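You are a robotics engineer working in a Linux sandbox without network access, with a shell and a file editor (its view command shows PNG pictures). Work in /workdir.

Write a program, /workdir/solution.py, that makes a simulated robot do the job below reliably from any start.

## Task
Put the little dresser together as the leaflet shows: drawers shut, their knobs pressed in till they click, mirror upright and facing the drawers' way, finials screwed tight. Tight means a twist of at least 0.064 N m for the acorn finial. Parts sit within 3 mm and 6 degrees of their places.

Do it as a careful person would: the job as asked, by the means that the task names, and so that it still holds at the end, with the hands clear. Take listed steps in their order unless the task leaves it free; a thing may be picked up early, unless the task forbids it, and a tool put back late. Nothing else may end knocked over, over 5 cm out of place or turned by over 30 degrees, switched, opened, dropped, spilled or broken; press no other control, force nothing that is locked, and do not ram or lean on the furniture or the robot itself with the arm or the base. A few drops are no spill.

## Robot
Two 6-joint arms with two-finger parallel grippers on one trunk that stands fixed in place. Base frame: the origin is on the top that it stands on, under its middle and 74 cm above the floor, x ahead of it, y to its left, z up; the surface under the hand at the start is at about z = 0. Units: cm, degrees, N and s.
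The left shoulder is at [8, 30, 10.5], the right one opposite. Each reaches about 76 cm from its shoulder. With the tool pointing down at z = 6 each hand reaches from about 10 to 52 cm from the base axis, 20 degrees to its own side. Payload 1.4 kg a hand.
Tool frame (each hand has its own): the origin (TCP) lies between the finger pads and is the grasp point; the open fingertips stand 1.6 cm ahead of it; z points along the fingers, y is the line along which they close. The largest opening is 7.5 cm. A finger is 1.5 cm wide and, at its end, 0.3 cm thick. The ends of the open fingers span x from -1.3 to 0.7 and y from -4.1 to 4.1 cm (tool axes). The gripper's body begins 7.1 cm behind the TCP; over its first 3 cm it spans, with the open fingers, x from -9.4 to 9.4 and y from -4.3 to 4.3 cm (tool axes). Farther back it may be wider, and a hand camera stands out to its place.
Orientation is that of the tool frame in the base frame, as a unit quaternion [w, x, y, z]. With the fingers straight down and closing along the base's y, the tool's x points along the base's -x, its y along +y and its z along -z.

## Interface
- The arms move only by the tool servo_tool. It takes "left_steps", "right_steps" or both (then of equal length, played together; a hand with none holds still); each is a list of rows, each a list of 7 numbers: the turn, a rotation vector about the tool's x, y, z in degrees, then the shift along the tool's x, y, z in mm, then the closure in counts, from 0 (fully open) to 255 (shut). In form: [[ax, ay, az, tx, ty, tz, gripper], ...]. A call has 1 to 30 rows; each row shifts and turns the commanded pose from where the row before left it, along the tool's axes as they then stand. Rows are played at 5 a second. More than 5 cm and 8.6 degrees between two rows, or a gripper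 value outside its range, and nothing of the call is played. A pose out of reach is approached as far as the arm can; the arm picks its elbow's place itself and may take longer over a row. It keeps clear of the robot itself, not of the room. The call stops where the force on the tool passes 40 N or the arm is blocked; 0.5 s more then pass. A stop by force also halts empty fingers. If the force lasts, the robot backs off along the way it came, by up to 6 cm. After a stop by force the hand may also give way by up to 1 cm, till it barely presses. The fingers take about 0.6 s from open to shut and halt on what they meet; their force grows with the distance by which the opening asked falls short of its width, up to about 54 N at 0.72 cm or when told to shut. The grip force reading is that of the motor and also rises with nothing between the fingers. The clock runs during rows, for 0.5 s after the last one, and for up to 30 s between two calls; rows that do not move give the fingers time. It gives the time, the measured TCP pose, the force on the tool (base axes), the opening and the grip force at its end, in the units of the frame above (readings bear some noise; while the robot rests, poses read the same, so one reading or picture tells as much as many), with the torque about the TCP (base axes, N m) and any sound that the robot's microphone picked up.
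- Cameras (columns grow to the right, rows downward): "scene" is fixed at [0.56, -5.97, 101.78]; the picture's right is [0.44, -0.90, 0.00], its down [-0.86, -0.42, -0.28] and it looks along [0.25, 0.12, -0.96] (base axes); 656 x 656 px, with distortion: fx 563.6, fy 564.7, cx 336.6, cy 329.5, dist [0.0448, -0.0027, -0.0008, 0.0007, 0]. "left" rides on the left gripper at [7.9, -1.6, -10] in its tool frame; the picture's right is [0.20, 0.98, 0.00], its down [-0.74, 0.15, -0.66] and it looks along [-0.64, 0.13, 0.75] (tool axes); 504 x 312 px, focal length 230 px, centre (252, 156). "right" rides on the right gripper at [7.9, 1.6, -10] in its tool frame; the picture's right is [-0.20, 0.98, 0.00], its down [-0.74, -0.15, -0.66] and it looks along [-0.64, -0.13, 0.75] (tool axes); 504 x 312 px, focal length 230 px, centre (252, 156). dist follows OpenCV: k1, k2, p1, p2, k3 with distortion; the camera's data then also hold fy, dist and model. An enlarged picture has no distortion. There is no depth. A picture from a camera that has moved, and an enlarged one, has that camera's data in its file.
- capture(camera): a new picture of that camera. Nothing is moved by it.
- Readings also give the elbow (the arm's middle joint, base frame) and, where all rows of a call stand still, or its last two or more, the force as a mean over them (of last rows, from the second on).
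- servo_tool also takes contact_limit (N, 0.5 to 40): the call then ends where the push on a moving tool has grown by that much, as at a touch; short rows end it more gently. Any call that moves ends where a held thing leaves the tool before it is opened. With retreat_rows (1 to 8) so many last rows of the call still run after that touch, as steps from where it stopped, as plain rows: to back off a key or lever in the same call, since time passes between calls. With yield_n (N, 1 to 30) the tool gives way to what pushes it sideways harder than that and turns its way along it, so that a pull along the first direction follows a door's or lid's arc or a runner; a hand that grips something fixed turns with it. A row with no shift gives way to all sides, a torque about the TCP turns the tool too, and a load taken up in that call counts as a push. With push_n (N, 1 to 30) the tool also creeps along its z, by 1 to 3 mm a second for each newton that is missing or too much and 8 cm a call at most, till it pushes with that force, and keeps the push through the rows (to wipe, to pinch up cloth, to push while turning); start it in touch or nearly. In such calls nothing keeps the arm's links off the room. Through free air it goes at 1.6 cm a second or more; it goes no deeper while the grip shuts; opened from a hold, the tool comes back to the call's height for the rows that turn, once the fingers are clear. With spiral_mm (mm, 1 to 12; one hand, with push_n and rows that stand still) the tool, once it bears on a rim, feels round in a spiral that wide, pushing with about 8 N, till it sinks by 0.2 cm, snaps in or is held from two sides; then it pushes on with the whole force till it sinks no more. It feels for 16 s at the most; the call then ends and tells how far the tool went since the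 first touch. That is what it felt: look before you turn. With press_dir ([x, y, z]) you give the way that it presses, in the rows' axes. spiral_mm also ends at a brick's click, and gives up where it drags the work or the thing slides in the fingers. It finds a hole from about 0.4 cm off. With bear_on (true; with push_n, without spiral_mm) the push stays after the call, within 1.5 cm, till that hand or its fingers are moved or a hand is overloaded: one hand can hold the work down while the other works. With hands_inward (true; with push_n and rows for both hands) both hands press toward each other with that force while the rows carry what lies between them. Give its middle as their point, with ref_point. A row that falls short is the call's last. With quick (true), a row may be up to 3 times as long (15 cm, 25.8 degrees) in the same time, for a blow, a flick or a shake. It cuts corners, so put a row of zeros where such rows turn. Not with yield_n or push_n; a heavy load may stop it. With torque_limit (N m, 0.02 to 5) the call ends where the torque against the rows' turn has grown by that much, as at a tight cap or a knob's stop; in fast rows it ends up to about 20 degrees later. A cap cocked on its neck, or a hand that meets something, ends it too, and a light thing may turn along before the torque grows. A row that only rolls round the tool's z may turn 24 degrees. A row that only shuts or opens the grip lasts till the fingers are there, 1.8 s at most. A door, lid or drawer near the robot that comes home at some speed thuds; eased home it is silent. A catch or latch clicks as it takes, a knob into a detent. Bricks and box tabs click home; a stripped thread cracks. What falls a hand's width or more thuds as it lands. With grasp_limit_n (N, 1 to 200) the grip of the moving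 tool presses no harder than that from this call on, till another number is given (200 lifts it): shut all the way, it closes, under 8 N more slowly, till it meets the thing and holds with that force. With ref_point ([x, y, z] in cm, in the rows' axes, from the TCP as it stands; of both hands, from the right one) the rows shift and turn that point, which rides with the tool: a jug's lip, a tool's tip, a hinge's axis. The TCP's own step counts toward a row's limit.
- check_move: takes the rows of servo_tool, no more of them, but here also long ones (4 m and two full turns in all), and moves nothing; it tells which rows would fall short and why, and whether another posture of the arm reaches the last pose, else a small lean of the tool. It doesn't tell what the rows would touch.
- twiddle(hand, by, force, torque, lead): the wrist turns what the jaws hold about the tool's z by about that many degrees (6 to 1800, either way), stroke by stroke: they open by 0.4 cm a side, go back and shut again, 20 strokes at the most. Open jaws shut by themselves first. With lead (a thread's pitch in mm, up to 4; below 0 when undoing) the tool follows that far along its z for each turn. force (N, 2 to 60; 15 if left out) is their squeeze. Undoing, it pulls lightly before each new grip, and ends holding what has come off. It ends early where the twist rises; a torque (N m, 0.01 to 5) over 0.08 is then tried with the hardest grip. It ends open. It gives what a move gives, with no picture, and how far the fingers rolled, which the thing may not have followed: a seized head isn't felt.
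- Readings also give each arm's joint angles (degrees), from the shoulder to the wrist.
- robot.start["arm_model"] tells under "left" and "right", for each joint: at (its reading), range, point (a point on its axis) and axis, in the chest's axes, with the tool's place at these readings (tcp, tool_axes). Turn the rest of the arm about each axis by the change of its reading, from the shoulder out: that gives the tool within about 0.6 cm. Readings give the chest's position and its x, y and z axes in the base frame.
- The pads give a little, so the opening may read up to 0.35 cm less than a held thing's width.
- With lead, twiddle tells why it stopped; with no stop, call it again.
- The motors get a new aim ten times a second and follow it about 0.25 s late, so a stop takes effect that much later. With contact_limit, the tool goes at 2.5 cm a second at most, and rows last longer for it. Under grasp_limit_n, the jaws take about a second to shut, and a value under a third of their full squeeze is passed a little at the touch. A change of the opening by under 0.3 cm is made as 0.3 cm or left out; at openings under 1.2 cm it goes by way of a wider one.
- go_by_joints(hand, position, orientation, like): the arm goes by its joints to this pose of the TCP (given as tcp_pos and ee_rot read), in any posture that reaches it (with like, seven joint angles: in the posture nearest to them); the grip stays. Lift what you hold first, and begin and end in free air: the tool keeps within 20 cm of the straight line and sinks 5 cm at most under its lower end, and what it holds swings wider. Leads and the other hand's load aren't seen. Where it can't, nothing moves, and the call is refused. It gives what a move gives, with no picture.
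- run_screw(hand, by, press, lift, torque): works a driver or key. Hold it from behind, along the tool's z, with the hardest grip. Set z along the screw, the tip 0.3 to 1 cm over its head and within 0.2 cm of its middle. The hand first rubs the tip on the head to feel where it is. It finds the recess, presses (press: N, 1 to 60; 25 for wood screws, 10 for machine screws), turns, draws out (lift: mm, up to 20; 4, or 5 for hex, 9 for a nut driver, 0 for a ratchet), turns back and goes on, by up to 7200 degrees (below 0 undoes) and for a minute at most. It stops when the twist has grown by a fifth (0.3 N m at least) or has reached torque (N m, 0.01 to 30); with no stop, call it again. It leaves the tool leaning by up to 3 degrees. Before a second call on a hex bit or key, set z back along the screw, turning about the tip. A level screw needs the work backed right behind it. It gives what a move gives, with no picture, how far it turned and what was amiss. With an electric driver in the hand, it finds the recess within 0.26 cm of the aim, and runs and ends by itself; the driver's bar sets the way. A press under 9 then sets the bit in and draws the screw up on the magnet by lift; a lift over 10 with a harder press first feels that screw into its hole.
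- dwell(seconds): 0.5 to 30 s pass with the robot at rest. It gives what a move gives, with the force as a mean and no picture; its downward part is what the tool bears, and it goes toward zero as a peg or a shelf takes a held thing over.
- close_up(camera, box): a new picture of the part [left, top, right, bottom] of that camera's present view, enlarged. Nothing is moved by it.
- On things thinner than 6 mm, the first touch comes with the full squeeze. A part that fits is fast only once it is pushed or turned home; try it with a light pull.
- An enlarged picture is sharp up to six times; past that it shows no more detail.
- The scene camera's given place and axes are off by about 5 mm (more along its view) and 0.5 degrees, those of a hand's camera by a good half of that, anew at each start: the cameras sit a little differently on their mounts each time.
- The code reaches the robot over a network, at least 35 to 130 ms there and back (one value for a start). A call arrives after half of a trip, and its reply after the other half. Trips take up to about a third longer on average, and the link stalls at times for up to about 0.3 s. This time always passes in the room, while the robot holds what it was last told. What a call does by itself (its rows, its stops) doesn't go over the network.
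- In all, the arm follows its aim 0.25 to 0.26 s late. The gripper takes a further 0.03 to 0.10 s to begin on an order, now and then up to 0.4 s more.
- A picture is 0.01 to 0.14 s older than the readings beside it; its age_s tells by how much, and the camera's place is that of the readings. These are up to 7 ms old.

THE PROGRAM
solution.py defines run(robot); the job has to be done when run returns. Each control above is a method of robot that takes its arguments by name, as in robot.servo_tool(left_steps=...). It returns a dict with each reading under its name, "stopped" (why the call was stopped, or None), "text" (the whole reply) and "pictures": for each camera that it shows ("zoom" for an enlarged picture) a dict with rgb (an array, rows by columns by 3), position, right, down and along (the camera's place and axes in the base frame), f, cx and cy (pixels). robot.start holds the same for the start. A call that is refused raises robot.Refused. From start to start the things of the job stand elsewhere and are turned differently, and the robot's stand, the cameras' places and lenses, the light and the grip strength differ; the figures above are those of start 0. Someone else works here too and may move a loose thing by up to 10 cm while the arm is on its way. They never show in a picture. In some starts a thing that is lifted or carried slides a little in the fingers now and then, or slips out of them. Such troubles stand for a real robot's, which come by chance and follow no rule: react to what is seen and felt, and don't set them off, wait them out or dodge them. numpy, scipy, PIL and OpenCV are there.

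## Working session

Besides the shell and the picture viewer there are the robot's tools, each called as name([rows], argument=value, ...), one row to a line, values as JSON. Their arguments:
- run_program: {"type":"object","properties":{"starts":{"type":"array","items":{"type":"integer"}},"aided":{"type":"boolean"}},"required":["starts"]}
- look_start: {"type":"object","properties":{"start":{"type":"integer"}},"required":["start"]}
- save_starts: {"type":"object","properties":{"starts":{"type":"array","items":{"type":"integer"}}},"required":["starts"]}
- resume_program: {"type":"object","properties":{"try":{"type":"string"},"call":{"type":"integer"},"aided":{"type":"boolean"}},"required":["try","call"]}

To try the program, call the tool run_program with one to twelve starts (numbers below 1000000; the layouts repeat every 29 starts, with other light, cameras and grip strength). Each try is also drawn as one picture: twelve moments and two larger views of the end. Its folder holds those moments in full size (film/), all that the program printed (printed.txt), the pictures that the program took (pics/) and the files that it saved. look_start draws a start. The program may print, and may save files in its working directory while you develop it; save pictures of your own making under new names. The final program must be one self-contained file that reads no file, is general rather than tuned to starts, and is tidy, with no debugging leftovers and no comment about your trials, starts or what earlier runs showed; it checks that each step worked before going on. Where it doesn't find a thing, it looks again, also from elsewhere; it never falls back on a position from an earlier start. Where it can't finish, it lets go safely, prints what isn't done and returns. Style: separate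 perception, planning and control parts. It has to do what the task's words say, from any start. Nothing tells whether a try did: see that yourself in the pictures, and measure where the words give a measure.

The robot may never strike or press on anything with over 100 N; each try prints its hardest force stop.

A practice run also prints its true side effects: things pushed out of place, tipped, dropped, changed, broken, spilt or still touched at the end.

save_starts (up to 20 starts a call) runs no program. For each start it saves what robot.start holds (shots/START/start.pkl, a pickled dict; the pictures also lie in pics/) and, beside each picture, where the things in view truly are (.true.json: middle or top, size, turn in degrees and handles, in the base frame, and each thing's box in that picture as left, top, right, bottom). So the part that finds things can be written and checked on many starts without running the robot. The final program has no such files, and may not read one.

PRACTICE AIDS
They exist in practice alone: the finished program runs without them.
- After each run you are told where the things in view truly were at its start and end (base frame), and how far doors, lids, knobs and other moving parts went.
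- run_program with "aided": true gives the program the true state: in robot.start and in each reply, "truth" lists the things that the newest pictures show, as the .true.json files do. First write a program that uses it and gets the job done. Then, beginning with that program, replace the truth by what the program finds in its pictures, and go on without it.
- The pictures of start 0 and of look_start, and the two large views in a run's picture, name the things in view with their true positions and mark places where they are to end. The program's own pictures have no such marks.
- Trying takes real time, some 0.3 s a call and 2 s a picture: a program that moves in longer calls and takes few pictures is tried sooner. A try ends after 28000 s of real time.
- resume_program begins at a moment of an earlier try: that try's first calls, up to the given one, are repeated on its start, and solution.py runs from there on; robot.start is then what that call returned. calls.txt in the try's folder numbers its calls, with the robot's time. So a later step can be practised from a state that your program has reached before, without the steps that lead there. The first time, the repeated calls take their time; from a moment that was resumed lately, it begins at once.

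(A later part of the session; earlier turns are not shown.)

```bash
cd /workdir && grep -v "glide\|  measure" runs/014_start0/log.txt | cut -c1-170 | head -50; head -3 runs/014_start0/calls.txt
```

```text
[56 91s] == drawer0
[56 91s] take drawer left z [-0.03  0.   -1.  ] x [ 0.01  1.   -0.  ] depth 0.7 score 3.69
[57 92s]   gap left 2.9 None -> 3.1 0.0
[58 97s]  travel left to [16.5  24.65  8.27] q [-42. -28.  45. -16.  -1. -49.] left [-0.04 -0.77  0.07 -0.32 -0.06  0.08] cpu 0.0
[63 103s]   gap left 0 30 -> 1.45 29.3
[65 110s]  travel left to [14.51 -1.15  5.94] q [-77.  22.   3. -25.   0. -14.] left [ 0.    0.18  0.05 -0.04 -0.15 -0.11] cpu 0.2
[66 114s]  travel right to [35.56 -6.51 25.57] q [ 18.  14. -17. -13.  39. -65.] left [ 0.19  0.33 -0.11 -0.02  0.97 -0.53] cpu 0.0
[70 114s]  check drawer in -1.92 aside [ 0.29  0.   -0.58] turn [-0.4  2.2  0.4]
[75 119s]  check drawer in -0.35 aside [-0.03  0.   -0.06] turn [ 0.  -2.3  0.4]
[80 124s]  check drawer in -0.37 aside [0.12 0.   0.18] turn [-0.1 -0.5 -0.1]
[84 126s]  check drawer in -0.36 aside [ 0.05  0.   -0.1 ] turn [-0.1 -0.1  0.2]
[86 132s]   press left [ 1.2 -0.  -0. ] (0.15, 14, 0) moved [ 0.37 -0.33  0.11] turned [-0.2 -0.3  0.1]
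[89 134s]  check drawer in 0.43 aside [0.11 0.   0.02] turn [ 0.  -0.1 -0.2]
[94 138s]  check drawer in -0.35 aside [-0.17  0.   -0.32] turn [-0.6  0.2 -0.1]
[99 142s]  check drawer in -0.19 aside [0.07 0.   0.3 ] turn [ 0.8 -0.2  0.6]
[104 146s]  check drawer in -0.39 aside [-0.13  0.   -0.1 ] turn [-0.2  0.2  0.1]
[106 152s]   press left [ 1.2 -0.  -0. ] (0.15, 14, 0) moved [ 0.29 -0.04  0.15] turned [-0.4 -0.3  0. ]
[107 156s]   press left [ 1.2 -0.  -0. ] (0.35, 14, 1) moved [ 0.17 -0.1  -0.19] turned [-0.4 -0.4  0. ]
[108 159s]   press left [ 1.2 -0.  -0. ] (0.6, 14, 1) moved [-0.04 -0.37  0.03] turned [-1.1 -0.5 -0.4]
[111 160s]  check drawer in 0.43 aside [-0.    0.    0.11] turn [ 0.2 -1.2 -2.7]
[116 165s]  check drawer in -0.26 aside [-0.13  0.    0.06] turn [-0.1  0.1  0.1]
[119 166s]  check drawer in -0.32 aside [ 0.07  0.   -0.05] turn [-0.2 -0.2  0.1]
[121 172s]   press left [ 1.2  0.  -0. ] (0.15, 14, 0) moved [ 0.48 -0.15  0.12] turned [-0.1 -0.4 -0.2]
[122 176s]   press left [ 1.2  0.  -0. ] (0.35, 14, 1) moved [ 0.04 -0.06 -0.07] turned [ 0.  -0.7 -0.2]
[123 179s]   press left [ 1.2  0.  -0. ] (0.6, 14, 1) moved [ 0.14 -0.37  0.1 ] turned [-1.  -0.9  0. ]
[126 180s]  check drawer in 0.37 aside [ 0.03  0.   -0.1 ] turn [ 0.4 -0.7 -2.5]
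[130 184s]  check drawer in -0.28 aside [0.07 0.   0.16] turn [ 0.7 -0.1  0.4]
[135 188s]  check drawer in -0.44 aside [ 0.02  0.   -0.1 ] turn [ 0.   0.1 -0.3]
[137 194s]   press left [ 1.2  0.1 -0. ] (0.15, 14, 0) moved [ 0.33  0.04 -0.12] turned [ 0.1 -0.2 -0.3]
[138 198s]   press left [ 1.2  0.1 -0. ] (0.35, 14, 1) moved [ 0.12 -0.28  0.12] turned [-0.5 -0.5 -0.2]
[139 201s]   press left [ 1.2  0.1 -0. ] (0.6, 14, 1) moved [ 0.28 -0.22  0.09] turned [-0.7 -1.2 -0.4]
[142 202s]  check drawer in 0.46 aside [0.1  0.   0.11] turn [ 1.  -1.  -2.7]
[145 208s]   gap left 3.05 None -> 3.05 0.0
[149 214s]   gap left 0 None -> 0.0 17.8
[151 221s]  travel left to [17.92 -4.08  6.16] q [-86.  21.  10. -29.  50.  94.] left [ 0.24  0.51  0.06 -0.31  0.31 -0.26] cpu 0.1
[155 228s] end pics 38 cpu 7 wall 291
1 10.0 s servo_tool
2 15.0 s servo_tool
3 15.1 s capture
```

```bash
cd /workdir; wc -l src/*.py dev/*.py; ls runs | tail -20
```

```text
    13 src/00_head.py
   179 src/10_geom.py
    96 src/20_shapes.py
    98 src/25_kit.py
   385 src/30_vision.py
   192 src/35_bench.py
   289 src/40_plan.py
   173 src/45_planner.py
   267 src/50_control.py
   141 src/55_skills.py
    59 src/60_job.py
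    68 dev/ba.py
    36 dev/base.py
    12 dev/build.py
    25 dev/e1.py
    43 dev/e2.py
    31 dev/e3.py
   122 dev/harness.py
    42 dev/kin.py
    46 dev/lib.py
    43 dev/mock.py
   116 dev/models0.py
    13 dev/mont.py
    12 dev/ov.py
    13 dev/t1.py
    14 dev/t10.py
     9 dev/t11.py
    11 dev/t12.py
    25 dev/t2.py
    21 dev/t3.py
    26 dev/t4.py
    17 dev/t5.py
    16 dev/t6.py
    19 dev/t7.py
    17 dev/t8.py
    18 dev/t9.py
     9 dev/x1.py
    19 dev/x2.py
  2735 total
002_start1
003_start0
004_start19
005_start0
006_start19
007_start0
007_start17
007_start19
008_start0
008_start16
009_start0
009_start16
010_start0
010_start16
011_start0
012_start0
012_start7
013_start0
014_start0
```

```bash
cd /workdir; cat src/00_head.py src/10_geom.py src/20_shapes.py
```

```text
"""Assembles the little dresser with two arms.

The file has five parts: geometry (shapes of the kit and of the robot), perception (fitting those shapes to
pictures), planning (kinematics, clearances, paths), control (moving a soft arm exactly) and the job itself.
Lengths are in cm and angles in degrees unless a name says otherwise. Poses are 4 x 4 matrices.
"""
import itertools

import cv2
import numpy as np
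from scipy.linalg import block_diag
from scipy.spatial.transform import Rotation


# ======================================================================================================
# Geometry: poses and shapes
# ======================================================================================================

EX, EY, EZ = np.eye(3)


def unit(v):
    v = np.asarray(v, float)
    return v / np.maximum(np.linalg.norm(v, axis=-1, keepdims=True), 1e-12)


def norm(v):
    return float(np.linalg.norm(v))


def wrap(angle):
    return (angle + 180.0) % 360.0 - 180.0


def rotation(vector):
    """Rotation matrix of a rotation vector in radians."""
    return cv2.Rodrigues(np.asarray(vector, float))[0]


def rotvec(matrix):
    """Rotation vector, in radians, of a rotation matrix."""
    return Rotation.from_matrix(matrix[:3, :3]).as_rotvec()


def pose(position=(0, 0, 0), axes=None):
    result = np.eye(4)
    result[:3, 3] = position
    if axes is not None:
        result[:3, :3] = axes
    return result


def shift(x=0.0, y=0.0, z=0.0):
    return pose((x, y, z))


def turn(axis, degrees):
    return pose(axes=rotation(unit(axis) * np.radians(degrees)))


def turn_about(point, axis, degrees):
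    return pose(point) @ turn(axis, degrees) @ pose(-np.asarray(point, float))


def flat(x, y, z, yaw):
    return shift(x, y, z) @ turn(EZ, yaw)


def inverse(frame):
    return pose(-frame[:3, :3].T @ frame[:3, 3], frame[:3, :3].T)


def apply(frame, points):
    return np.asarray(points, float) @ frame[:3, :3].T + frame[:3, 3]


def yaw_of(frame):
    return float(np.degrees(np.arctan2(frame[1, 0], frame[0, 0])))


def angle_between(a, b):
    return float(np.degrees(np.arccos(np.clip(unit(a) @ unit(b), -1, 1))))


def difference(a, b):
    """Shift and rotation vector (radians) that lead from pose a to pose b, in a's axes."""
    step = inverse(a) @ b
    return np.r_[step[:3, 3], rotvec(step)]


def displaced(frame, step):
    return frame @ pose(step[:3], rotation(step[3:]))


def distance(a, b):
    """How far apart two poses are, in cm and in degrees."""
    step = difference(a, b)
    return norm(step[:3]), float(np.degrees(norm(step[3:])))


def blend(a, b, share):
    return displaced(a, difference(a, b) * share)


TEAL, CREAM, WOOD, BRASS, FELT, STEEL, GLASS, DARK, CORK, UNKNOWN = range(10)


class Solid:
    """A convex piece spanned by two rings of corners."""

    def __init__(self, ring_a, ring_b, material, smooth=False):
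        a, b = np.asarray(ring_a, float), np.asarray(ring_b, float)
        self.corners, self.material = np.vstack([a, b]), material
        middle = self.corners.mean(0)
        a_next, b_next = np.roll(a, -1, 0), np.roll(b, -1, 0)
        caps = [np.cross(r - r.mean(0), np.roll(r, -1, 0) - r.mean(0)).sum(0) for r in (a, b)]
        normals = unit(np.vstack([np.cross(b_next - a, b - a_next), caps]))
        on_face = np.vstack([(a + b + a_next + b_next) / 4, a.mean(0), b.mean(0)])
        normals *= np.sign(np.sum(normals * (on_face - middle), 1))[:, None]
        self.planes = np.c_[normals, np.sum(normals * on_face, 1)]
        sides, count = normals[:-2], len(a)
        self.edges = np.stack([np.vstack([a, b, a]), np.vstack([a_next, b_next, b]),
                               np.vstack([sides, sides, sides]),
                               np.vstack([[normals[-2]] * count, [normals[-1]] * count, np.roll(sides, 1, 0)])], 1)
        self.creased = np.full(3 * count, not smooth)


def prism(outline, axis, start, end, material):
    """A convex outline drawn out along the axis 0, 1 or 2."""
    return [Solid(*(np.insert(np.asarray(outline, float), axis, level, 1) for level in (start, end)), material)]


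def box(xs, ys, zs, material):
    return prism([(xs[0], ys[0]), (xs[1], ys[0]), (xs[1], ys[1]), (xs[0], ys[1])], 2, zs[0], zs[1], material)


def walls(outer_x, outer_y, inner_x, inner_y, zs, material):
    """A block with a rectangular hole through it."""
    return (box((outer_x[0], inner_x[0]), outer_y, zs, material) + box((inner_x[1], outer_x[1]), outer_y, zs, material)
            + box(inner_x, (outer_y[0], inner_y[0]), zs, material) + box(inner_x, (inner_y[1], outer_y[1]), zs, material))


def lathe(profile, material, frame=np.eye(4), sides=16, smooth=False):
    """A turned piece from pairs of radius and height along the frame's z. A smooth one shows its silhouette only."""
    angles = np.arange(sides) * 2 * np.pi / sides
    circle = np.c_[np.cos(angles), np.sin(angles)] * (1 + (np.pi / sides) ** 2 / 3)
    rings = [apply(frame, np.c_[circle * radius, np.full(sides, height)]) for radius, height in profile]
    return [Solid(rings[i], rings[i + 1], material, smooth) for i in range(len(rings) - 1)
            if profile[i][1] != profile[i + 1][1]]


def span(half, middle=0.0):
    return middle - half, middle + half


class Shape:
    """A set of convex pieces, laid out for casting rays and for finding edges."""

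    def __init__(self, solids):
        self.solids = solids
        self.corners = np.vstack([s.corners for s in solids])
        self.edges = np.vstack([s.edges for s in solids])
        self.creased = np.concatenate([s.creased for s in solids])
        self.materials = np.array([s.material for s in solids])
        self.planes = np.tile([0.0, 0.0, 0.0, 1e3], (len(solids), max(len(s.planes) for s in solids), 1))
        for planes, solid in zip(self.planes, solids):
            planes[:len(solid.planes)] = solid.planes
        self.low = np.array([s.corners.min(0) for s in solids])
        self.high = np.array([s.corners.max(0) for s in solids])
        self.middle = (self.low.min(0) + self.high.max(0)) / 2
        self.radius = float(np.linalg.norm(self.corners - self.middle, axis=1).max())

    def cast(self, origin, rays):
        """Distance along each unit ray to the first hit, with that face's material and normal."""
        depth, material, normal = np.full(len(rays), np.inf), np.full(len(rays), UNKNOWN), np.zeros((len(rays), 3))
        offset = self.middle - origin
        near = np.flatnonzero(offset @ offset - np.maximum(rays @ offset, 0) ** 2 < self.radius ** 2)
        centres, radii = (self.low + self.high) / 2 - origin, np.linalg.norm(self.high - self.low, axis=1) / 2
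        ray, piece = np.nonzero(np.sum(centres ** 2, 1) - (rays[near] @ centres.T) ** 2 < radii ** 2)
        if not len(ray):
            return depth, material, normal
        ray = near[ray]
        slope = np.einsum('pkc,pc->pk', self.planes[piece, :, :3], rays[ray])
        reach = (self.planes[:, :, 3] - self.planes[:, :, :3] @ origin)[piece] / np.where(np.abs(slope) < 1e-9, 1e-9, slope)
        entries = np.where(slope <= -1e-9, reach, -np.inf)
        face, entry = entries.argmax(1), entries.max(1)
        hits = np.flatnonzero((entry < np.where(slope > -1e-9, reach, np.inf).min(1)) & (entry > 0))
        hits = hits[np.argsort(-entry[hits])]
        depth[ray[hits]], material[ray[hits]] = entry[hits], self.materials[piece[hits]]
        normal[ray[hits]] = self.planes[piece[hits], face[hits], :3]
        return depth, material, normal



# Every part has x to the side, y to the back and z up as it sits in the dresser; knobs have z along their pin.

def chest_shape():
    pieces = walls(span(11.4), span(5.66), span(6.05), span(0.45, 2.37), (6.76, 7.51), TEAL)
    pieces += box(span(11.2), span(5.52), (6.35, 6.76), TEAL)
    for heights in ((1.22, 1.9), (6.04, 6.35)):
        pieces += box(span(11.0), (-5.5, 5.46), heights, TEAL)
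    for xs in ((-11.0, -10.25), span(0.37), (10.25, 11.0)):
        pieces += box(xs, (-5.5, 5.46), (1.9, 6.04), TEAL)
    pieces += box(span(11.0), (4.8, 5.46), (1.9, 6.04), TEAL)
    for x in (-8.81, 8.81):
        pieces += walls(span(1.48, x), span(1.48, 2.37), span(0.62, x), span(0.62, 2.37), (7.51, 8.6), TEAL)
    return Shape(pieces)


def drawer_shape():
    pieces = box(span(5.2), (-1.0, 0), (-2.24, 2.3), CREAM)
    for xs in ((-4.85, -4.34), (4.34, 4.85)):
        pieces += box(xs, (0, 9.63), (-1.99, 1.89), WOOD)
    for ys in ((0, 0.5), (9.0, 9.48)):
        pieces += box(span(4.34), ys, (-1.99, 1.88), WOOD)
    pieces += box(span(4.34), (0.5, 9.0), (-1.99, -1.48), FELT)
    return Shape(pieces + lathe([(0.3, 0), (0.3, 4e-3)], DARK, shift(0, -1.0, 0.13) @ turn(EX, 90), 12))


def knob_shape():
    return Shape(lathe([(0.45, -2.28), (1.0, -2.01), (1.0, -1.01), (0.48, -0.71), (0.46, -0.39), (0.66, -0.2), (0.66, 0),
                        (0.27, 0), (0.27, 0.73), (0.18, 0.88)], BRASS))


def rail_shape():
    pieces, angles = [], np.linspace(0, np.pi, 9)
    for start, end, top in ((-6.0, -4.02, 3.0), (-4.02, -1.56, 3.2), (-1.56, 1.56, 3.5), (1.56, 4.02, 3.2), (4.02, 6.0, 3.0)):
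        arc = np.c_[(start + end) / 2 + (end - start) / 2 * np.cos(angles), 1.83 + (top - 1.83) * np.sin(angles)]
        pieces += prism(np.vstack([[(end, 0)], arc, [(start, 0)]]), 1, -0.4, 0.4, CREAM)
    return Shape(pieces)


def post_shape():
    pieces = box(span(0.6), span(0.6), (0, 2.03), WOOD)
    for heights in ((2.03, 4.12), (10.25, 14.45)):
        pieces += box(span(0.79), span(0.79), heights, TEAL)
    pieces += lathe([(0.78, 4.12), (0.48, 4.63), (0.77, 5.42), (0.81, 5.73), (0.7, 7.09), (0.51, 9.3), (0.71, 9.64),
                     (0.53, 9.99), (0.58, 10.25)], TEAL, sides=12, smooth=True)
    pieces += lathe([(0.3, 14.45), (0.3, 15.37), (0.2, 15.5)], STEEL, sides=12)
    pieces += box((0.79, 1.8), span(0.66), (11.25, 11.5), BRASS)
    for side in (-1, 1):
        cheek = np.array([(0.37, 11.5), (0.66, 11.5), (0.75, 12.85), (0.55, 12.85), (0.37, 12.45)]) * (side, 1)
        pieces += prism(cheek, 0, 0.79, 1.8, BRASS)
    return Shape(pieces)


def mirror_shape():
    def arch(inset):
        angles = np.linspace(0, np.pi, 15)
        top = np.c_[(6.7 - inset) * np.cos(angles), 10.15 + (14.4 - 10.15 - inset) * np.sin(angles)]
        return np.vstack([[(6.7 - inset, inset)], top, [(inset - 6.7, inset)]])

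    outer, inner = arch(0), arch(1.18)
    pieces = prism(outer, 1, 0.19, 0.6, WOOD) + prism(inner, 1, -0.03, 0.19, GLASS)
    for i in range(len(outer)):
        pieces += prism([outer[i - 1], outer[i], inner[i], inner[i - 1]], 1, -0.58, 0.19, CREAM)
    for side in (-1, 1):
        pieces += lathe([(0.26, 6.7), (0.26, 7.9)], BRASS, shift(0, -0.04, 7.78) @ turn(EY, 90 * side), 12)
    return Shape(pieces)


def finial_shape():
    return Shape(lathe([(0.9, 0), (0.89, 0.13), (0.68, 0.6), (0.91, 1.23), (1.22, 1.59), (1.17, 2.41), (0.79, 3.01),
                        (0.19, 3.4)], CREAM, smooth=True))


def board_shape():
    pieces = box(span(36.0), span(15.0), (0, 0.6), CORK) + box((14.95, 27.0), (-11.5, -7.5), (0.6, 2.38), WOOD)
    for side in (-1, 1):
        pieces += box(span(5.0, 23.5), (-2.5 + side * 0.51, -2.5 + side * 1.48), (0.6, 1.38), WOOD)
        pieces += box(span(5.0, 23.5), (5.5 + side * 0.67, 5.5 + side * 1.66), (0.6, 2.77), WOOD)
    for y in (0, 8):
        pieces += box(span(1.2, -31.5), span(1.6, y - 8.4), (0.6, 1.39), WOOD)
        for side in (-1, 1):
            pieces += box((side * 0.7 - 31.5, side * 0.95 - 31.5), span(1.52, y - 8.4), (1.39, 1.61), WOOD)
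    return Shape(pieces)


def finger_shape(gap):
    """Both fingers and the gripper's body, in the tool's frame."""
    pieces = []
    for side in (-1, 1):
        rings = [[(front, side * (gap / 2 + inner), z), (front, side * (gap / 2 + outer), z),
                  (back, side * (gap / 2 + outer), z), (back, side * (gap / 2 + inner), z)]
                 for z, front, back, inner, outer in ((1.65, 0.5, -0.71, 0.02, 0.31), (-0.94, 0.58, -2.82, 0.06, 0.68),
                                                      (-5.73, 0.54, -6.72, 0.38, 2.69))]
        pieces += [Solid(rings[0], rings[1], DARK), Solid(rings[1], rings[2], DARK)]
    return Shape(pieces + box((-9.4, 0.7), span(4.6), (-8.0, -4.9), UNKNOWN))
```

```bash
cd /workdir; cat src/25_kit.py src/30_vision.py
```

```text
class Kind:
    """One sort of part.

    Holds are (point, closing axis, width, cost) in its frame; a turned part can be spun about its z to suit them.
    Attitudes are the poses in which it may lie, with its middle over the origin of a level top."""

    def __init__(self, name, shape, colour, holds=(), attitudes=(), turned=False, foot=None):
        self.name, self.shape, self.colour, self.turned = name, shape, colour, turned
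        self.boxes = np.stack([shape.low, shape.high], 1)
        if foot is not None:
            self.boxes = np.vstack([self.boxes, [foot]])
        lattice = np.vstack([np.stack(np.meshgrid(*(np.linspace(a, b, int((b - a) / 1.5) + 2) for a, b in zip(*corners))),
                                      -1).reshape(-1, 3) for corners in self.boxes])
        if turned:
            lattice = shape.corners
        lattice = lattice[np.unique(np.round(lattice / 0.5), axis=0, return_index=True)[1]]
        self.beads = np.c_[lattice, np.zeros(len(lattice))]
        self.attitudes = [self._lying(attitude) for attitude in attitudes]
        self.grips = [Grip(np.array(point, float), sign * axis, angle, depth, width, cost)
                      for point, axis, width, cost in holds for sign in ((1,) if turned else (1, -1))
                      for angle in range(0, 360, 5) for depth in (0.3, 0.7, 1.05)]

    def _lying(self, attitude):
        middle = apply(attitude, self.shape.middle)
        return shift(-middle[0], -middle[1], -apply(attitude, self.beads[:, :3])[:, 2].min()) @ attitude


class Grip:
    """A pose of the tool in a part's frame. The hold's point lies between the pads, by depth ahead of the TCP."""

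    def __init__(self, point, axis, angle, depth, width, cost):
        self.point, self.axis, self.width, self.cost = point, axis, width, cost + 0.5 * depth
        self.tool = pose(point, np.c_[np.cross(axis, -EZ), axis, -EZ]) @ turn(EY, angle) @ shift(0.15, 0, -depth)


UPRIGHT = np.eye(4)
BOARD = Kind('board', board_shape(), CORK)
CHEST = Kind('chest', chest_shape(), TEAL, [((x, 2.37, 8.35), axis, 2.96, 0) for x in (-8.81, 8.81) for axis in (EX, EY)],
             [UPRIGHT], foot=((-10.5, -5.0, 0), (10.5, 5.0, 1.22)))
DRAWER = Kind('drawer', drawer_shape(), FELT, [((0, -0.25, 0.7), EY, 1.5, 0)], [turn(EX, -1.6)])
KNOB = Kind('knob', knob_shape(), BRASS, [((0, 0, -1.5), EY, 2.0, 0)], [turn(EX, 90)], turned=True)
RAIL = Kind('rail', rail_shape(), CREAM, [((0, 0, 2.6), EY, 0.8, 0)], [UPRIGHT, turn(EX, 90)])
POST = Kind('post', post_shape(), TEAL, [((0, 0, 11.6), EY, 1.58, 0)], [turn(EX, 90), turn(EX, -90), turn(EY, -90)])
MIRROR = Kind('mirror', mirror_shape(), CREAM, [((0, 0, 13.6), EY, 1.18, 0)], [turn(EX, 90), turn(EX, -90)])
FINIAL = Kind('finial', finial_shape(), CREAM, [((0, 0, 2.0), EY, 2.4, 0)], [turn(EX, 85), turn(EX, 122), UPRIGHT], turned=True)

BOARD_TOP = 0.6

# How the kit is laid out in the holders of its board, with the play that each holder leaves (cm, degrees).
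KIT = [(DRAWER, shift(-20.5, y, 2.82) @ turn(EX, -1.6) @ shift(y=-4.3), (0.3, 0.3, 0.02), (0.2, 0.1, 1.5)) for y in (-7.1, 6.4)]
KIT += [(KNOB, shift(-31.5, y, 2.39) @ turn(EX, -90), (0.1, 0.02, 0.2), (1.0, 3.0, 0)) for y in (1.0, -7.0)]
KIT += [(RAIL, shift(23.5, -2.5, BOARD_TOP), (0.2, 0.08, 0.02), (3.0, 0.1, 0.7))]
KIT += [(POST, flat(x, -9.5, BOARD_TOP, yaw), (0.1, 0.1, 0.03), (4.0, 4.0, 3.0)) for x, yaw in ((17.5, 0), (24.5, 180))]
KIT += [(MIRROR, shift(23.5, 5.5, BOARD_TOP), (0.2, 0.08, 0.02), (2.0, 0.1, 0.7))]


class Seat:
    """Where a part belongs on another one.

    It goes in along an axis, first touches at the point mouth (both in its own frame) and then has depth to go."""

    def __init__(self, part, base, local, axis, mouth, depth, play):
        self.part, self.base, self.local, self.depth, self.play = part, base, local, depth, play
        self.axis, self.mouth = np.array(axis, float), np.array(mouth, float)

    def pose(self, short=0.0):
        """The part's pose when it still has so far to go."""
        return self.base.pose @ self.local @ pose(-short * self.axis)

    @property
    def way_in(self):
        return self.pose()[:3, :3] @ self.axis

    @property
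    def entry(self):
        return apply(self.pose(self.depth), self.mouth)

    def landmarks(self, room=0.0):
        """Points round the part's leading end, just before it enters."""
        corners = self.part.shape.corners
        leading = corners[np.abs((corners - self.mouth) @ self.axis) < 0.3]
        leading = np.array(list(itertools.product(*zip(leading.min(0) - room, leading.max(0) + room))))
        return apply(self.pose(self.depth + 0.5), leading)

    def short(self):
        """How far the part still has to go."""
        return float((apply(self.pose(), self.mouth) - apply(self.part.pose, self.mouth)) @ self.way_in)

    def aside(self):
        """How far the part's leading end lies beside its line, as a vector."""
        return apply(self.part.pose, self.mouth) - apply(self.pose(self.short()), self.mouth)

    def slant(self):
        if self.part.kind.turned:
            return angle_between(self.part.pose[:3, 2], self.pose()[:3, 2])
        return distance(self.part.pose, self.pose())[1]


# ======================================================================================================
# Perception: finding shapes in pictures and fitting their edges
# ======================================================================================================

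# Looks of each material: log brightness beside the board's cork, log red over green, log blue over green.
LOOKS = np.array([(-0.1, -0.37, 0.02), (0.48, 0.09, -0.12), (0.21, 0.19, -0.29), (-0.1, 0.24, -0.72),
                  (-0.35, 0.55, 0.06), (0.3, 0.03, -0.03), (0.0, 0.0, 0.0), (-0.8, 0.02, -0.02),
                  (0.0, 0.26, -0.28), (0.24, 0.04, -0.03)], np.float32)
LOOK_SPREADS = np.array([(0.4, 0.12, 0.06), (0.2, 0.035, 0.045), (0.22, 0.04, 0.055), (0.4, 0.08, 0.16),
                         (0.3, 0.1, 0.07), (9, 9, 9), (9, 9, 9), (0.4, 0.05, 0.05),
                         (0.16, 0.04, 0.045), (0.3, 0.035, 0.04)], np.float32)


def twist_matrix(frame):
    """Turns a small step along and about a frame's axes into the step of the frame that it is given in."""
    result = np.zeros((6, 6))
    result[:3, :3] = result[3:, 3:] = frame[:3, :3]
    result[:3, 3:] = np.cross(frame[:3, 3], frame[:3, :3].T).T
    return result


class Node:
    """A frame whose pose is estimated: a hand, a camera or a part. A child rides with its parent."""

    def __init__(self, name, local=np.eye(4), shape=None, parent=None):
        self.name, self.shape, self.parent = name, shape, parent
        self.local, self.cov = local.copy(), np.zeros((6, 6))

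    @property
    def pose(self):
        return self.local if self.parent is None else self.parent.pose @ self.local

    def chain(self):
        return [self] + (self.parent.chain() if self.parent else [])

    def place(self, frame):
        self.local = frame.copy() if self.parent is None else inverse(self.parent.pose) @ frame

    def doubt(self, cm, degrees, about=None):
        """Sets how unsure the pose is, along and about the axes of a frame (by default its own)."""
        spread = np.r_[np.broadcast_to(cm, 3), np.radians(np.broadcast_to(degrees, 3))]
        root = (np.eye(6) if about is None else twist_matrix(inverse(self.pose) @ about)) * spread
        self.cov = root @ root.T


def camera_pose(picture):
    axes = np.c_[picture['right'], picture['down'], picture['along']]
    return pose(picture['position'], Rotation.from_matrix(axes).as_matrix())


class View:
    """A picture with its lens. The camera's node has x to the right, y down and z along the view.

    Screens are spheres that may hide things: the robot's arms."""

    def __init__(self, picture, camera, screens=np.zeros((0, 4))):
        self.camera, self.screens, self.rgb = camera, screens, np.ascontiguousarray(picture['rgb'])
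        self.focal = np.array([picture['f'], picture.get('fy', picture['f'])], float)
        self.centre = np.array([picture['cx'], picture['cy']], float) - 0.5
        if picture.get('dist') is not None:
            lens = np.array([[self.focal[0], 0, self.centre[0]], [0, self.focal[1], self.centre[1]], [0, 0, 1]])
            self.rgb = cv2.undistort(self.rgb, lens, np.asarray(picture['dist'], float))
        self.size = np.array(self.rgb.shape[1::-1])
        smooth = cv2.GaussianBlur(self.rgb.astype(np.float32), (0, 0), 0.7)
        logs = np.log(smooth + 12)
        self.looks = np.dstack([np.log(smooth @ np.float32([0.3, 0.59, 0.11]) + 20),
                                logs[..., 0] - logs[..., 1], logs[..., 2] - logs[..., 1]]).astype(np.float32)

    def project(self, points):
        """Pixels and depths of points in the base frame."""
        local = apply(inverse(self.camera.pose), points)
        return local[..., :2] / np.maximum(local[..., 2:], 1e-3) * self.focal + self.centre, local[..., 2]

    def rays(self, pixels):
        plane = (np.asarray(pixels, float) - self.centre) / self.focal
        return unit(np.concatenate([plane, np.ones_like(plane[..., :1])], -1) @ self.camera.pose[:3, :3].T)

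    def inside(self, pixels, border=0):
        return np.all((pixels >= border) & (pixels <= self.size - 1 - border), -1)

    def sample(self, pixels):
        pixels = np.asarray(pixels, np.float32)
        return cv2.remap(self.looks, pixels[..., 0], pixels[..., 1], cv2.INTER_LINEAR, borderMode=cv2.BORDER_REPLICATE)

    def likeness(self):
        """For each pixel, the chance of each material. The cork, where it shows, sets the exposure and the cast."""
        pixels = self.looks[::4, ::4].reshape(-1, 3)
        cork = pixels[np.abs(pixels[:, 1:] - LOOKS[CORK, 1:]).max(1) < 0.09]
        cast_of_light = np.median(cork, 0) - LOOKS[CORK] if len(cork) > 0.03 * len(pixels) else (4.85, 0, 0)
        offs = (self.looks[:, :, None] - np.float32(cast_of_light) - LOOKS) / LOOK_SPREADS
        chances = (1 + np.sum(offs ** 2, 3) / 5) ** -4 / np.sqrt(LOOK_SPREADS.prod(1))
        return chances / (chances.sum(2, keepdims=True) + 0.01)


def cast(nodes, eye, rays):
    """What rays meet first among the nodes: distance, index of the node, material and normal."""
    depth, owner = np.full(len(rays), 1e3), np.full(len(rays), -1)
    material, normal = np.full(len(rays), UNKNOWN), np.zeros((len(rays), 3))
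    for index, node in enumerate(nodes):
        frame = node.pose
        far, stuff, face = node.shape.cast(apply(inverse(frame), eye), rays @ frame[:3, :3])
        first = far < depth
        depth[first], owner[first], material[first] = far[first], index, stuff[first]
        normal[first] = face[first] @ frame[:3, :3].T
    return depth, owner, material, normal


def screened(spheres, eye, rays):
    """Distance along each ray to the first of the spheres that it passes through."""
    centres = spheres[:, :3] - eye
    along = rays @ centres.T
    inside = (np.sum(centres ** 2, 1) - along ** 2 < spheres[:, 3] ** 2) & (along > spheres[:, 3])
    return np.where(inside, along, 1e3).min(1, initial=1e3)


class Outline:
    """Points on the edges of one part that a view should show, with the change of looks across each."""

    def __init__(self, view, node, scene, spacing=4.0, most=300):
        self.view, self.node = view, node
        frame, eye = node.pose, view.camera.pose[:3, 3]
        edges = node.shape.edges
        front = np.einsum('nkc,nc->nk', edges[:, 2:], apply(inverse(frame), eye) - edges[:, 0]) > 0
        rim = front[:, 0] != front[:, 1]
        crease = node.shape.creased & (np.sum(edges[:, 2] * edges[:, 3], 1) < 0.87) & front.all(1)
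        ends = apply(frame, edges[:, :2])
        pixels, depths = view.project(ends)
        far = np.maximum(np.linalg.norm(ends.mean(1) - eye, axis=1), 8)
        lengths = np.where(depths.min(1) > 2, np.linalg.norm(pixels[:, 1] - pixels[:, 0], axis=1), 1e9)
        lengths = np.minimum(lengths, 1.5 * np.linalg.norm(ends[:, 1] - ends[:, 0], axis=1) * view.focal[0] / far)
        lengths *= (rim | crease) & (depths.max(1) > 2)
        total = np.r_[0, np.cumsum(lengths)]
        marks = np.arange(spacing / 2, total[-1], spacing)
        self.edge = np.searchsorted(total, marks) - 1
        self.share = (marks - total[self.edge]) / lengths[self.edge]
        self.points = edges[self.edge, 0] + self.share[:, None] * (edges[self.edge, 1] - edges[self.edge, 0])
        self.tangents = unit(edges[self.edge, 1] - edges[self.edge, 0])
        self.change = self.known = np.zeros(len(marks))
        pixels, depths = view.project(apply(frame, self.points))
        self._keep(np.flatnonzero(view.inside(pixels, 3) & (depths > 2)), 3 * most)
        if len(self.points):
            self._keep(self._telling(scene, eye), most)
        self.anchor, self.normals = self.in_picture()

    def _keep(self, chosen, most):
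        chosen = chosen[np.linspace(0, len(chosen) - 1, min(len(chosen), most)).astype(int)]
        for name in ('edge', 'share', 'points', 'tangents', 'change', 'known'):
            setattr(self, name, getattr(self, name)[chosen])

    def _telling(self, scene, eye):
        """Casts rays to both sides of each point and gives the points that are seen and whose sides differ."""
        world = apply(self.node.pose, self.points)
        pixels, normals = self.in_picture()
        offsets = np.array([-0.25, 0.25, -1.6, 1.6])
        rays = self.view.rays(pixels[None] + offsets[:, None, None] * normals[None]).reshape(-1, 3)
        depth, owner, material, normal = cast(scene, eye, rays)
        depth, owner, material = (a.reshape(4, -1) for a in (depth, owner, material))
        normal = normal.reshape(4, -1, 3)
        far = np.linalg.norm(world - eye, axis=1)
        slack = 0.03 + 2.5 * far / self.view.focal[0]
        own = owner == scene.index(self.node)
        seen = (own[:2] & (np.abs(depth[:2] - far) < 3 * slack)).any(0) & (depth[:2] > far - 3 * slack).all(0)
        seen &= screened(self.view.screens, eye, rays[:len(far)]) > far
        jump = np.abs(depth[0] - depth[1]) > 2 * slack
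        differs = jump | (material[0] != material[1]) | (np.sum(normal[0] * normal[1], 1) < 0.8)
        clear = (own[2:] | (depth[2:] > far - 4 * slack)).all(0)
        looks = LOOKS[material[2:]]
        looks[..., 0] += 0.45 * (np.clip(normal[2:, :, 2], -0.5, 1) - 1)
        self.change = looks[1] - looks[0]
        self.known = ~np.isin(material[2:], (UNKNOWN, GLASS, STEEL)).any(0)
        return np.flatnonzero(seen & differs & clear)

    def in_picture(self):
        """Pixels of the points and the unit normals of their edges."""
        frame = self.node.pose
        pixels = self.view.project(apply(frame, self.points))[0]
        along = unit(self.view.project(apply(frame, self.points + 0.01 * self.tangents))[0] - pixels)
        return pixels, np.c_[-along[:, 1], along[:, 0]]

    def strengths(self, reach):
        """For steps from -reach to reach across each point, how well the picture agrees with the edge expected."""
        line = self.anchor[:, None] + np.arange(-reach - 1, reach + 2)[None, :, None] * self.normals[:, None]
        along = np.c_[self.normals[:, 1], -self.normals[:, 0]][:, None]
        profile = sum(self.view.sample(line + k * along) for k in (-1.5, 0, 1.5)) / 3
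        slope, known = (profile[:, 2:] - profile[:, :-2]) / 2, self.known[:, None]
        tint, expected = self.change[:, None, 1:], self.change[:, None, 0]
        size = np.linalg.norm(tint, axis=2)
        hue = np.sum(slope[..., 1:] * tint, 2) / np.maximum(size, 1e-6)
        light = np.where(known & (np.abs(expected) > 0.3) & (slope[..., 0] * expected < 0), 0.35, 1) * np.abs(slope[..., 0])
        tinted = np.clip(hue / (0.04 * size + 1e-6), 0.15, 1) * np.hypot(light, np.maximum(hue, 0))
        plain = np.hypot(light, 0.6 * np.linalg.norm(slope[..., 1:], axis=2))
        return np.where(known & (size > 0.2), tinted, plain) * self.view.inside(line[:, 1:-1], 1)

    def peaks(self, reach):
        """Where the strengths peak (pixels off each point) and how far each peak is to be trusted."""
        strength = self.strengths(reach + 1)
        left, mid, right = strength[:, :-2], strength[:, 1:-1], strength[:, 2:]
        peaks = np.where((mid > left) & (mid >= right), mid, 0)
        places = np.arange(-reach, reach + 1) + 0.5 * (left - right) / np.minimum(left - 2 * mid + right, -1e-9) * (peaks > 0)
        nearby = cv2.dilate(peaks, np.ones((1, 9)))
        return places, peaks ** 2 / (peaks ** 2 + 0.025 ** 2) * (0.4 + 0.6 * peaks / np.maximum(nearby, 1e-6))

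    def search(self, reach):
        self.found, self.trust = self.peaks(reach)
        self.grain = 0.8 + 0.012 * self.view.focal[0] / np.median(self.view.project(apply(self.node.pose, self.points))[1])

    def misfit(self, width):
        """Distance (pixels) from each point to its likeliest edge, and the weight that it deserves."""
        moved = np.sum((self.view.project(apply(self.node.pose, self.points))[0] - self.anchor) * self.normals, 1)
        gaps = self.found - moved[:, None]
        weights = self.trust / (1 + (gaps / (width * self.grain)) ** 2) ** 2
        best = weights.argmax(1)[:, None]
        return np.take_along_axis(gaps, best, 1)[:, 0], np.take_along_axis(weights, best, 1)[:, 0]

    def jacobian(self, free):
        """Motion of each point across its edge for small steps of the free nodes."""
        camera = self.view.camera.pose
        world = apply(self.node.pose, self.points)
        local = apply(inverse(camera), world)
        across = self.normals * self.view.focal / local[:, 2:]
        pull = np.c_[across, -np.sum(across * local[:, :2], 1) / local[:, 2]] @ camera[:3, :3].T
        result = np.zeros((len(world), 6 * len(free)))
        for index, node in enumerate(free):
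            sign = (node in self.node.chain()) - (node in self.view.camera.chain())
            if sign:
                frame = node.pose
                result[:, 6 * index:6 * index + 6] = sign * np.c_[pull @ frame[:3, :3],
                                                                  np.cross(world - frame[:3, 3], pull) @ frame[:3, :3]]
        return result


class Fit:
    """Moves free nodes so that the edges of parts lie on the pictures' edges.

    Each node's covariance holds it near the pose that it had when the fit was set up."""

    def __init__(self, free, scene):
        self.free, self.scene = list(free), scene
        self.priors = [node.local.copy() for node in free]
        self.cov = block_diag(*[node.cov + 1e-9 * np.eye(6) for node in free])
        self.held = np.linalg.inv(self.cov)
        self.outlines = []

    def undo(self):
        for node, prior in zip(self.free, self.priors):
            node.local = prior.copy()

    def cov_of(self, node):
        start = 6 * self.free.index(node)
        return self.cov[start:start + 6, start:start + 6]

    def _outlines(self, pairs, most):
        outlines = (Outline(view, node, self.scene, most=most if node in self.free else most // 2) for view, node in pairs)
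        return [outline for outline in outlines if len(outline.points) > 5]

    def _step(self, step):
        for index, node in enumerate(self.free):
            node.local = displaced(node.local, step[6 * index:6 * index + 6])

    def hunt(self, pairs, nodes=None):
        """Tries many poses of some free nodes, as far off as their doubt allows, and goes to the best."""
        nodes = nodes or self.free
        random, reach = np.random.default_rng(0), 50
        root = np.linalg.cholesky(np.linalg.inv(self.held))
        root = root[:, np.repeat([node in nodes for node in self.free], 6)]
        for scale in (1.0, 0.35):
            outlines = self._outlines(pairs, 160)
            if not outlines:
                return
            motion = np.vstack([outline.jacobian(self.free) for outline in outlines]) @ root
            _, sizes, axes = np.linalg.svd(motion / np.sqrt(len(motion)), full_matrices=False)
            if sizes[0] * scale < 1.2:
                return
            sizes, axes = sizes[sizes > 0.4], axes[sizes > 0.4]
            motion = (motion @ axes.T).astype(np.float32)
            trust = np.vstack([outline.peaks(reach)[1] for outline in outlines]).astype(np.float32)
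            tries = np.vstack([np.zeros(len(sizes)), random.normal(0, 1.2 * scale, (2000, len(sizes)))])
            for blur in np.geomspace(np.clip(sizes[0] * scale / 5, 1, 4), 0.8, 7):
                table = cv2.GaussianBlur(trust, (25, 1), blur) * blur * 2.5
                table = np.pad(np.minimum(table, 1), ((0, 0), (1, 1)))
                places = np.clip(np.rint(tries.astype(np.float32) @ motion.T).astype(int) + reach + 1, 0, 2 * reach + 2)
                scores = table[np.arange(len(table)), places].mean(1) - 0.003 * np.sum(tries ** 2, 1)
                best = tries[np.argsort(-scores)[:25]]
                noise = random.normal(size=(600, len(sizes))) * np.minimum(0.6 * scale, 1.2 * blur / sizes)
                tries = np.vstack([best, np.tile(best, (24, 1)) + noise])
            self._step(root @ axes.T @ best[0])
            if np.abs(motion @ best[0]).mean() < 3:
                return

    def refine(self, pairs, widths=(3.0, 1.8)):
        """Least squares on the nearest edges."""
        for widest in widths:
            self.outlines = self._outlines(pairs, 320)
            for outline in self.outlines:
                outline.search(10)
            for width in np.geomspace(widest, 1.0, 5):
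                information = self.held.copy()
                pull = -self.held @ np.concatenate([difference(p, node.local) for p, node in zip(self.priors, self.free)])
                for outline in self.outlines:
                    gaps, weights = outline.misfit(width)
                    jacobian = outline.jacobian(self.free)
                    weighted = jacobian.T * weights / (2.0 * outline.grain) ** 2
                    information += weighted @ jacobian
                    pull += weighted @ gaps
                self._step(np.linalg.solve(information, pull))
        self.cov = np.linalg.inv(information)

    def evidence(self, node=None):
        """The share of a part's outline that was found in the pictures, and the number of points on it."""
        weights = [outline.misfit(2.0)[1] for outline in self.outlines if node in (None, outline.node)]
        weights = np.concatenate(weights + [np.zeros(0)])
        return float(weights.sum() / max(len(weights), 1)), len(weights)


class ColourMap:
    """A view's materials, with what the known parts hide or explain."""

    STEP = 3

    def __init__(self, view, scene):
        self.view, self.chances = view, view.likeness()
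        grid = np.stack(np.meshgrid(*(np.arange(1, size + 1, self.STEP) for size in view.size)), -1)
        eye, rays = view.camera.pose[:3, 3], view.rays(grid).reshape(-1, 3)
        depth, _, material, _ = cast(scene, eye, rays)
        depth = np.where(material == GLASS, 0, np.minimum(depth, screened(view.screens, eye, rays)))
        self.depth, self.material = depth.reshape(grid.shape[:2]), material.reshape(grid.shape[:2])

    def vote(self, points, materials):
        """The chance of the given material at each point, and whether the picture can tell."""
        pixels, depths = self.view.project(points)
        usable = self.view.inside(pixels) & (depths > 3)
        u, v = np.moveaxis(np.where(usable[..., None], np.rint(pixels), 0).astype(int), -1, 0)
        far = np.linalg.norm(points - self.view.camera.pose[:3, 3], axis=-1)
        cell = v // self.STEP, u // self.STEP
        return self.chances[v, u, materials], usable & (self.depth[cell] > far - 1.5) & (self.material[cell] != materials)

    def samples(self, shape, frame, count):
        """Points that a shape at this pose shows, with their materials, and points just beside it."""
        eye, middle = self.view.camera.pose[:3, 3], apply(frame, shape.middle)
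        ahead = unit(middle - eye)
        across = unit(np.cross(ahead, (0.3, 0.1, 0.9)))
        across = np.array([across, np.cross(ahead, across)])
        corners = apply(frame, shape.corners) - eye
        flat_corners = corners @ across.T / np.maximum(corners @ ahead, 3)[:, None]
        low, high = flat_corners.min(0), flat_corners.max(0)
        step = np.sqrt(np.prod(high - low)) / count
        grid = np.stack(np.meshgrid(*(np.arange(a - 2 * step, b + 2.5 * step, step) for a, b in zip(low, high))), -1)
        rays = unit(ahead + grid.reshape(-1, 2) @ across)
        depth, _, material, _ = cast([Node('', frame, shape)], eye, rays)
        hit = depth < 1e3
        beside = (cv2.dilate(hit.reshape(grid.shape[:2]).astype(np.uint8), np.ones((3, 3))).ravel() > 0) & ~hit
        nearest = cv2.erode(depth.reshape(grid.shape[:2]), np.ones((3, 3))).ravel()
        hit &= ~np.isin(material, (GLASS, STEEL, DARK))
        return eye + rays[hit] * depth[hit, None], material[hit], eye + rays[beside] * nearest[beside, None]

    def match(self, shape, colour, frame, shifts, count):
        """How well the colours agree with the shape at a pose, for each of some shifts."""
        inner, materials, outer = self.samples(shape, frame, count)
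        chance, usable = self.vote(inner + shifts[:, None], materials)
        score = np.sum(usable * (chance - 0.3), 1) / max(len(inner), 1)
        chance, usable = self.vote(outer + shifts[:, None], colour)
        return score - 0.6 * np.sum(usable * (chance - 0.2), 1) / max(len(outer), 1)


def likely_poses(maps, shape, colour, attitudes, spots, count=12, most=4):
    """The poses, each an attitude shifted to one of the spots, that the colours speak for most."""
    found, size = [], shape.radius
    if not len(spots):
        return []
    tiles = np.unique(np.floor(spots[:, :2] / max(8.0, size)), axis=0, return_inverse=True)[1].ravel()
    for tile in range(tiles.max() + 1):
        near = spots[tiles == tile]
        middle = near.mean(0)
        seeing = [m for m in maps if m.view.inside(m.view.project(middle)[0], -200) and m.view.project(middle)[1] > 3]
        for attitude in attitudes if seeing else []:
            scores = sum(m.match(shape, colour, pose(middle) @ attitude, near - middle, count) for m in seeing)
            found.append((float(scores.max()), pose(near[scores.argmax()]) @ attitude))
    result = []
    for score, frame in sorted(found, key=lambda entry: -entry[0]):
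        apart = [(norm(apply(frame, shape.middle) - apply(other, shape.middle)), distance(frame, other)[1]) for _, other in result]
        if len(result) < most and score > 0.1 and all(cm > 0.5 * size or degrees > 35 for cm, degrees in apart):
            result.append((score, frame))
    return result
```

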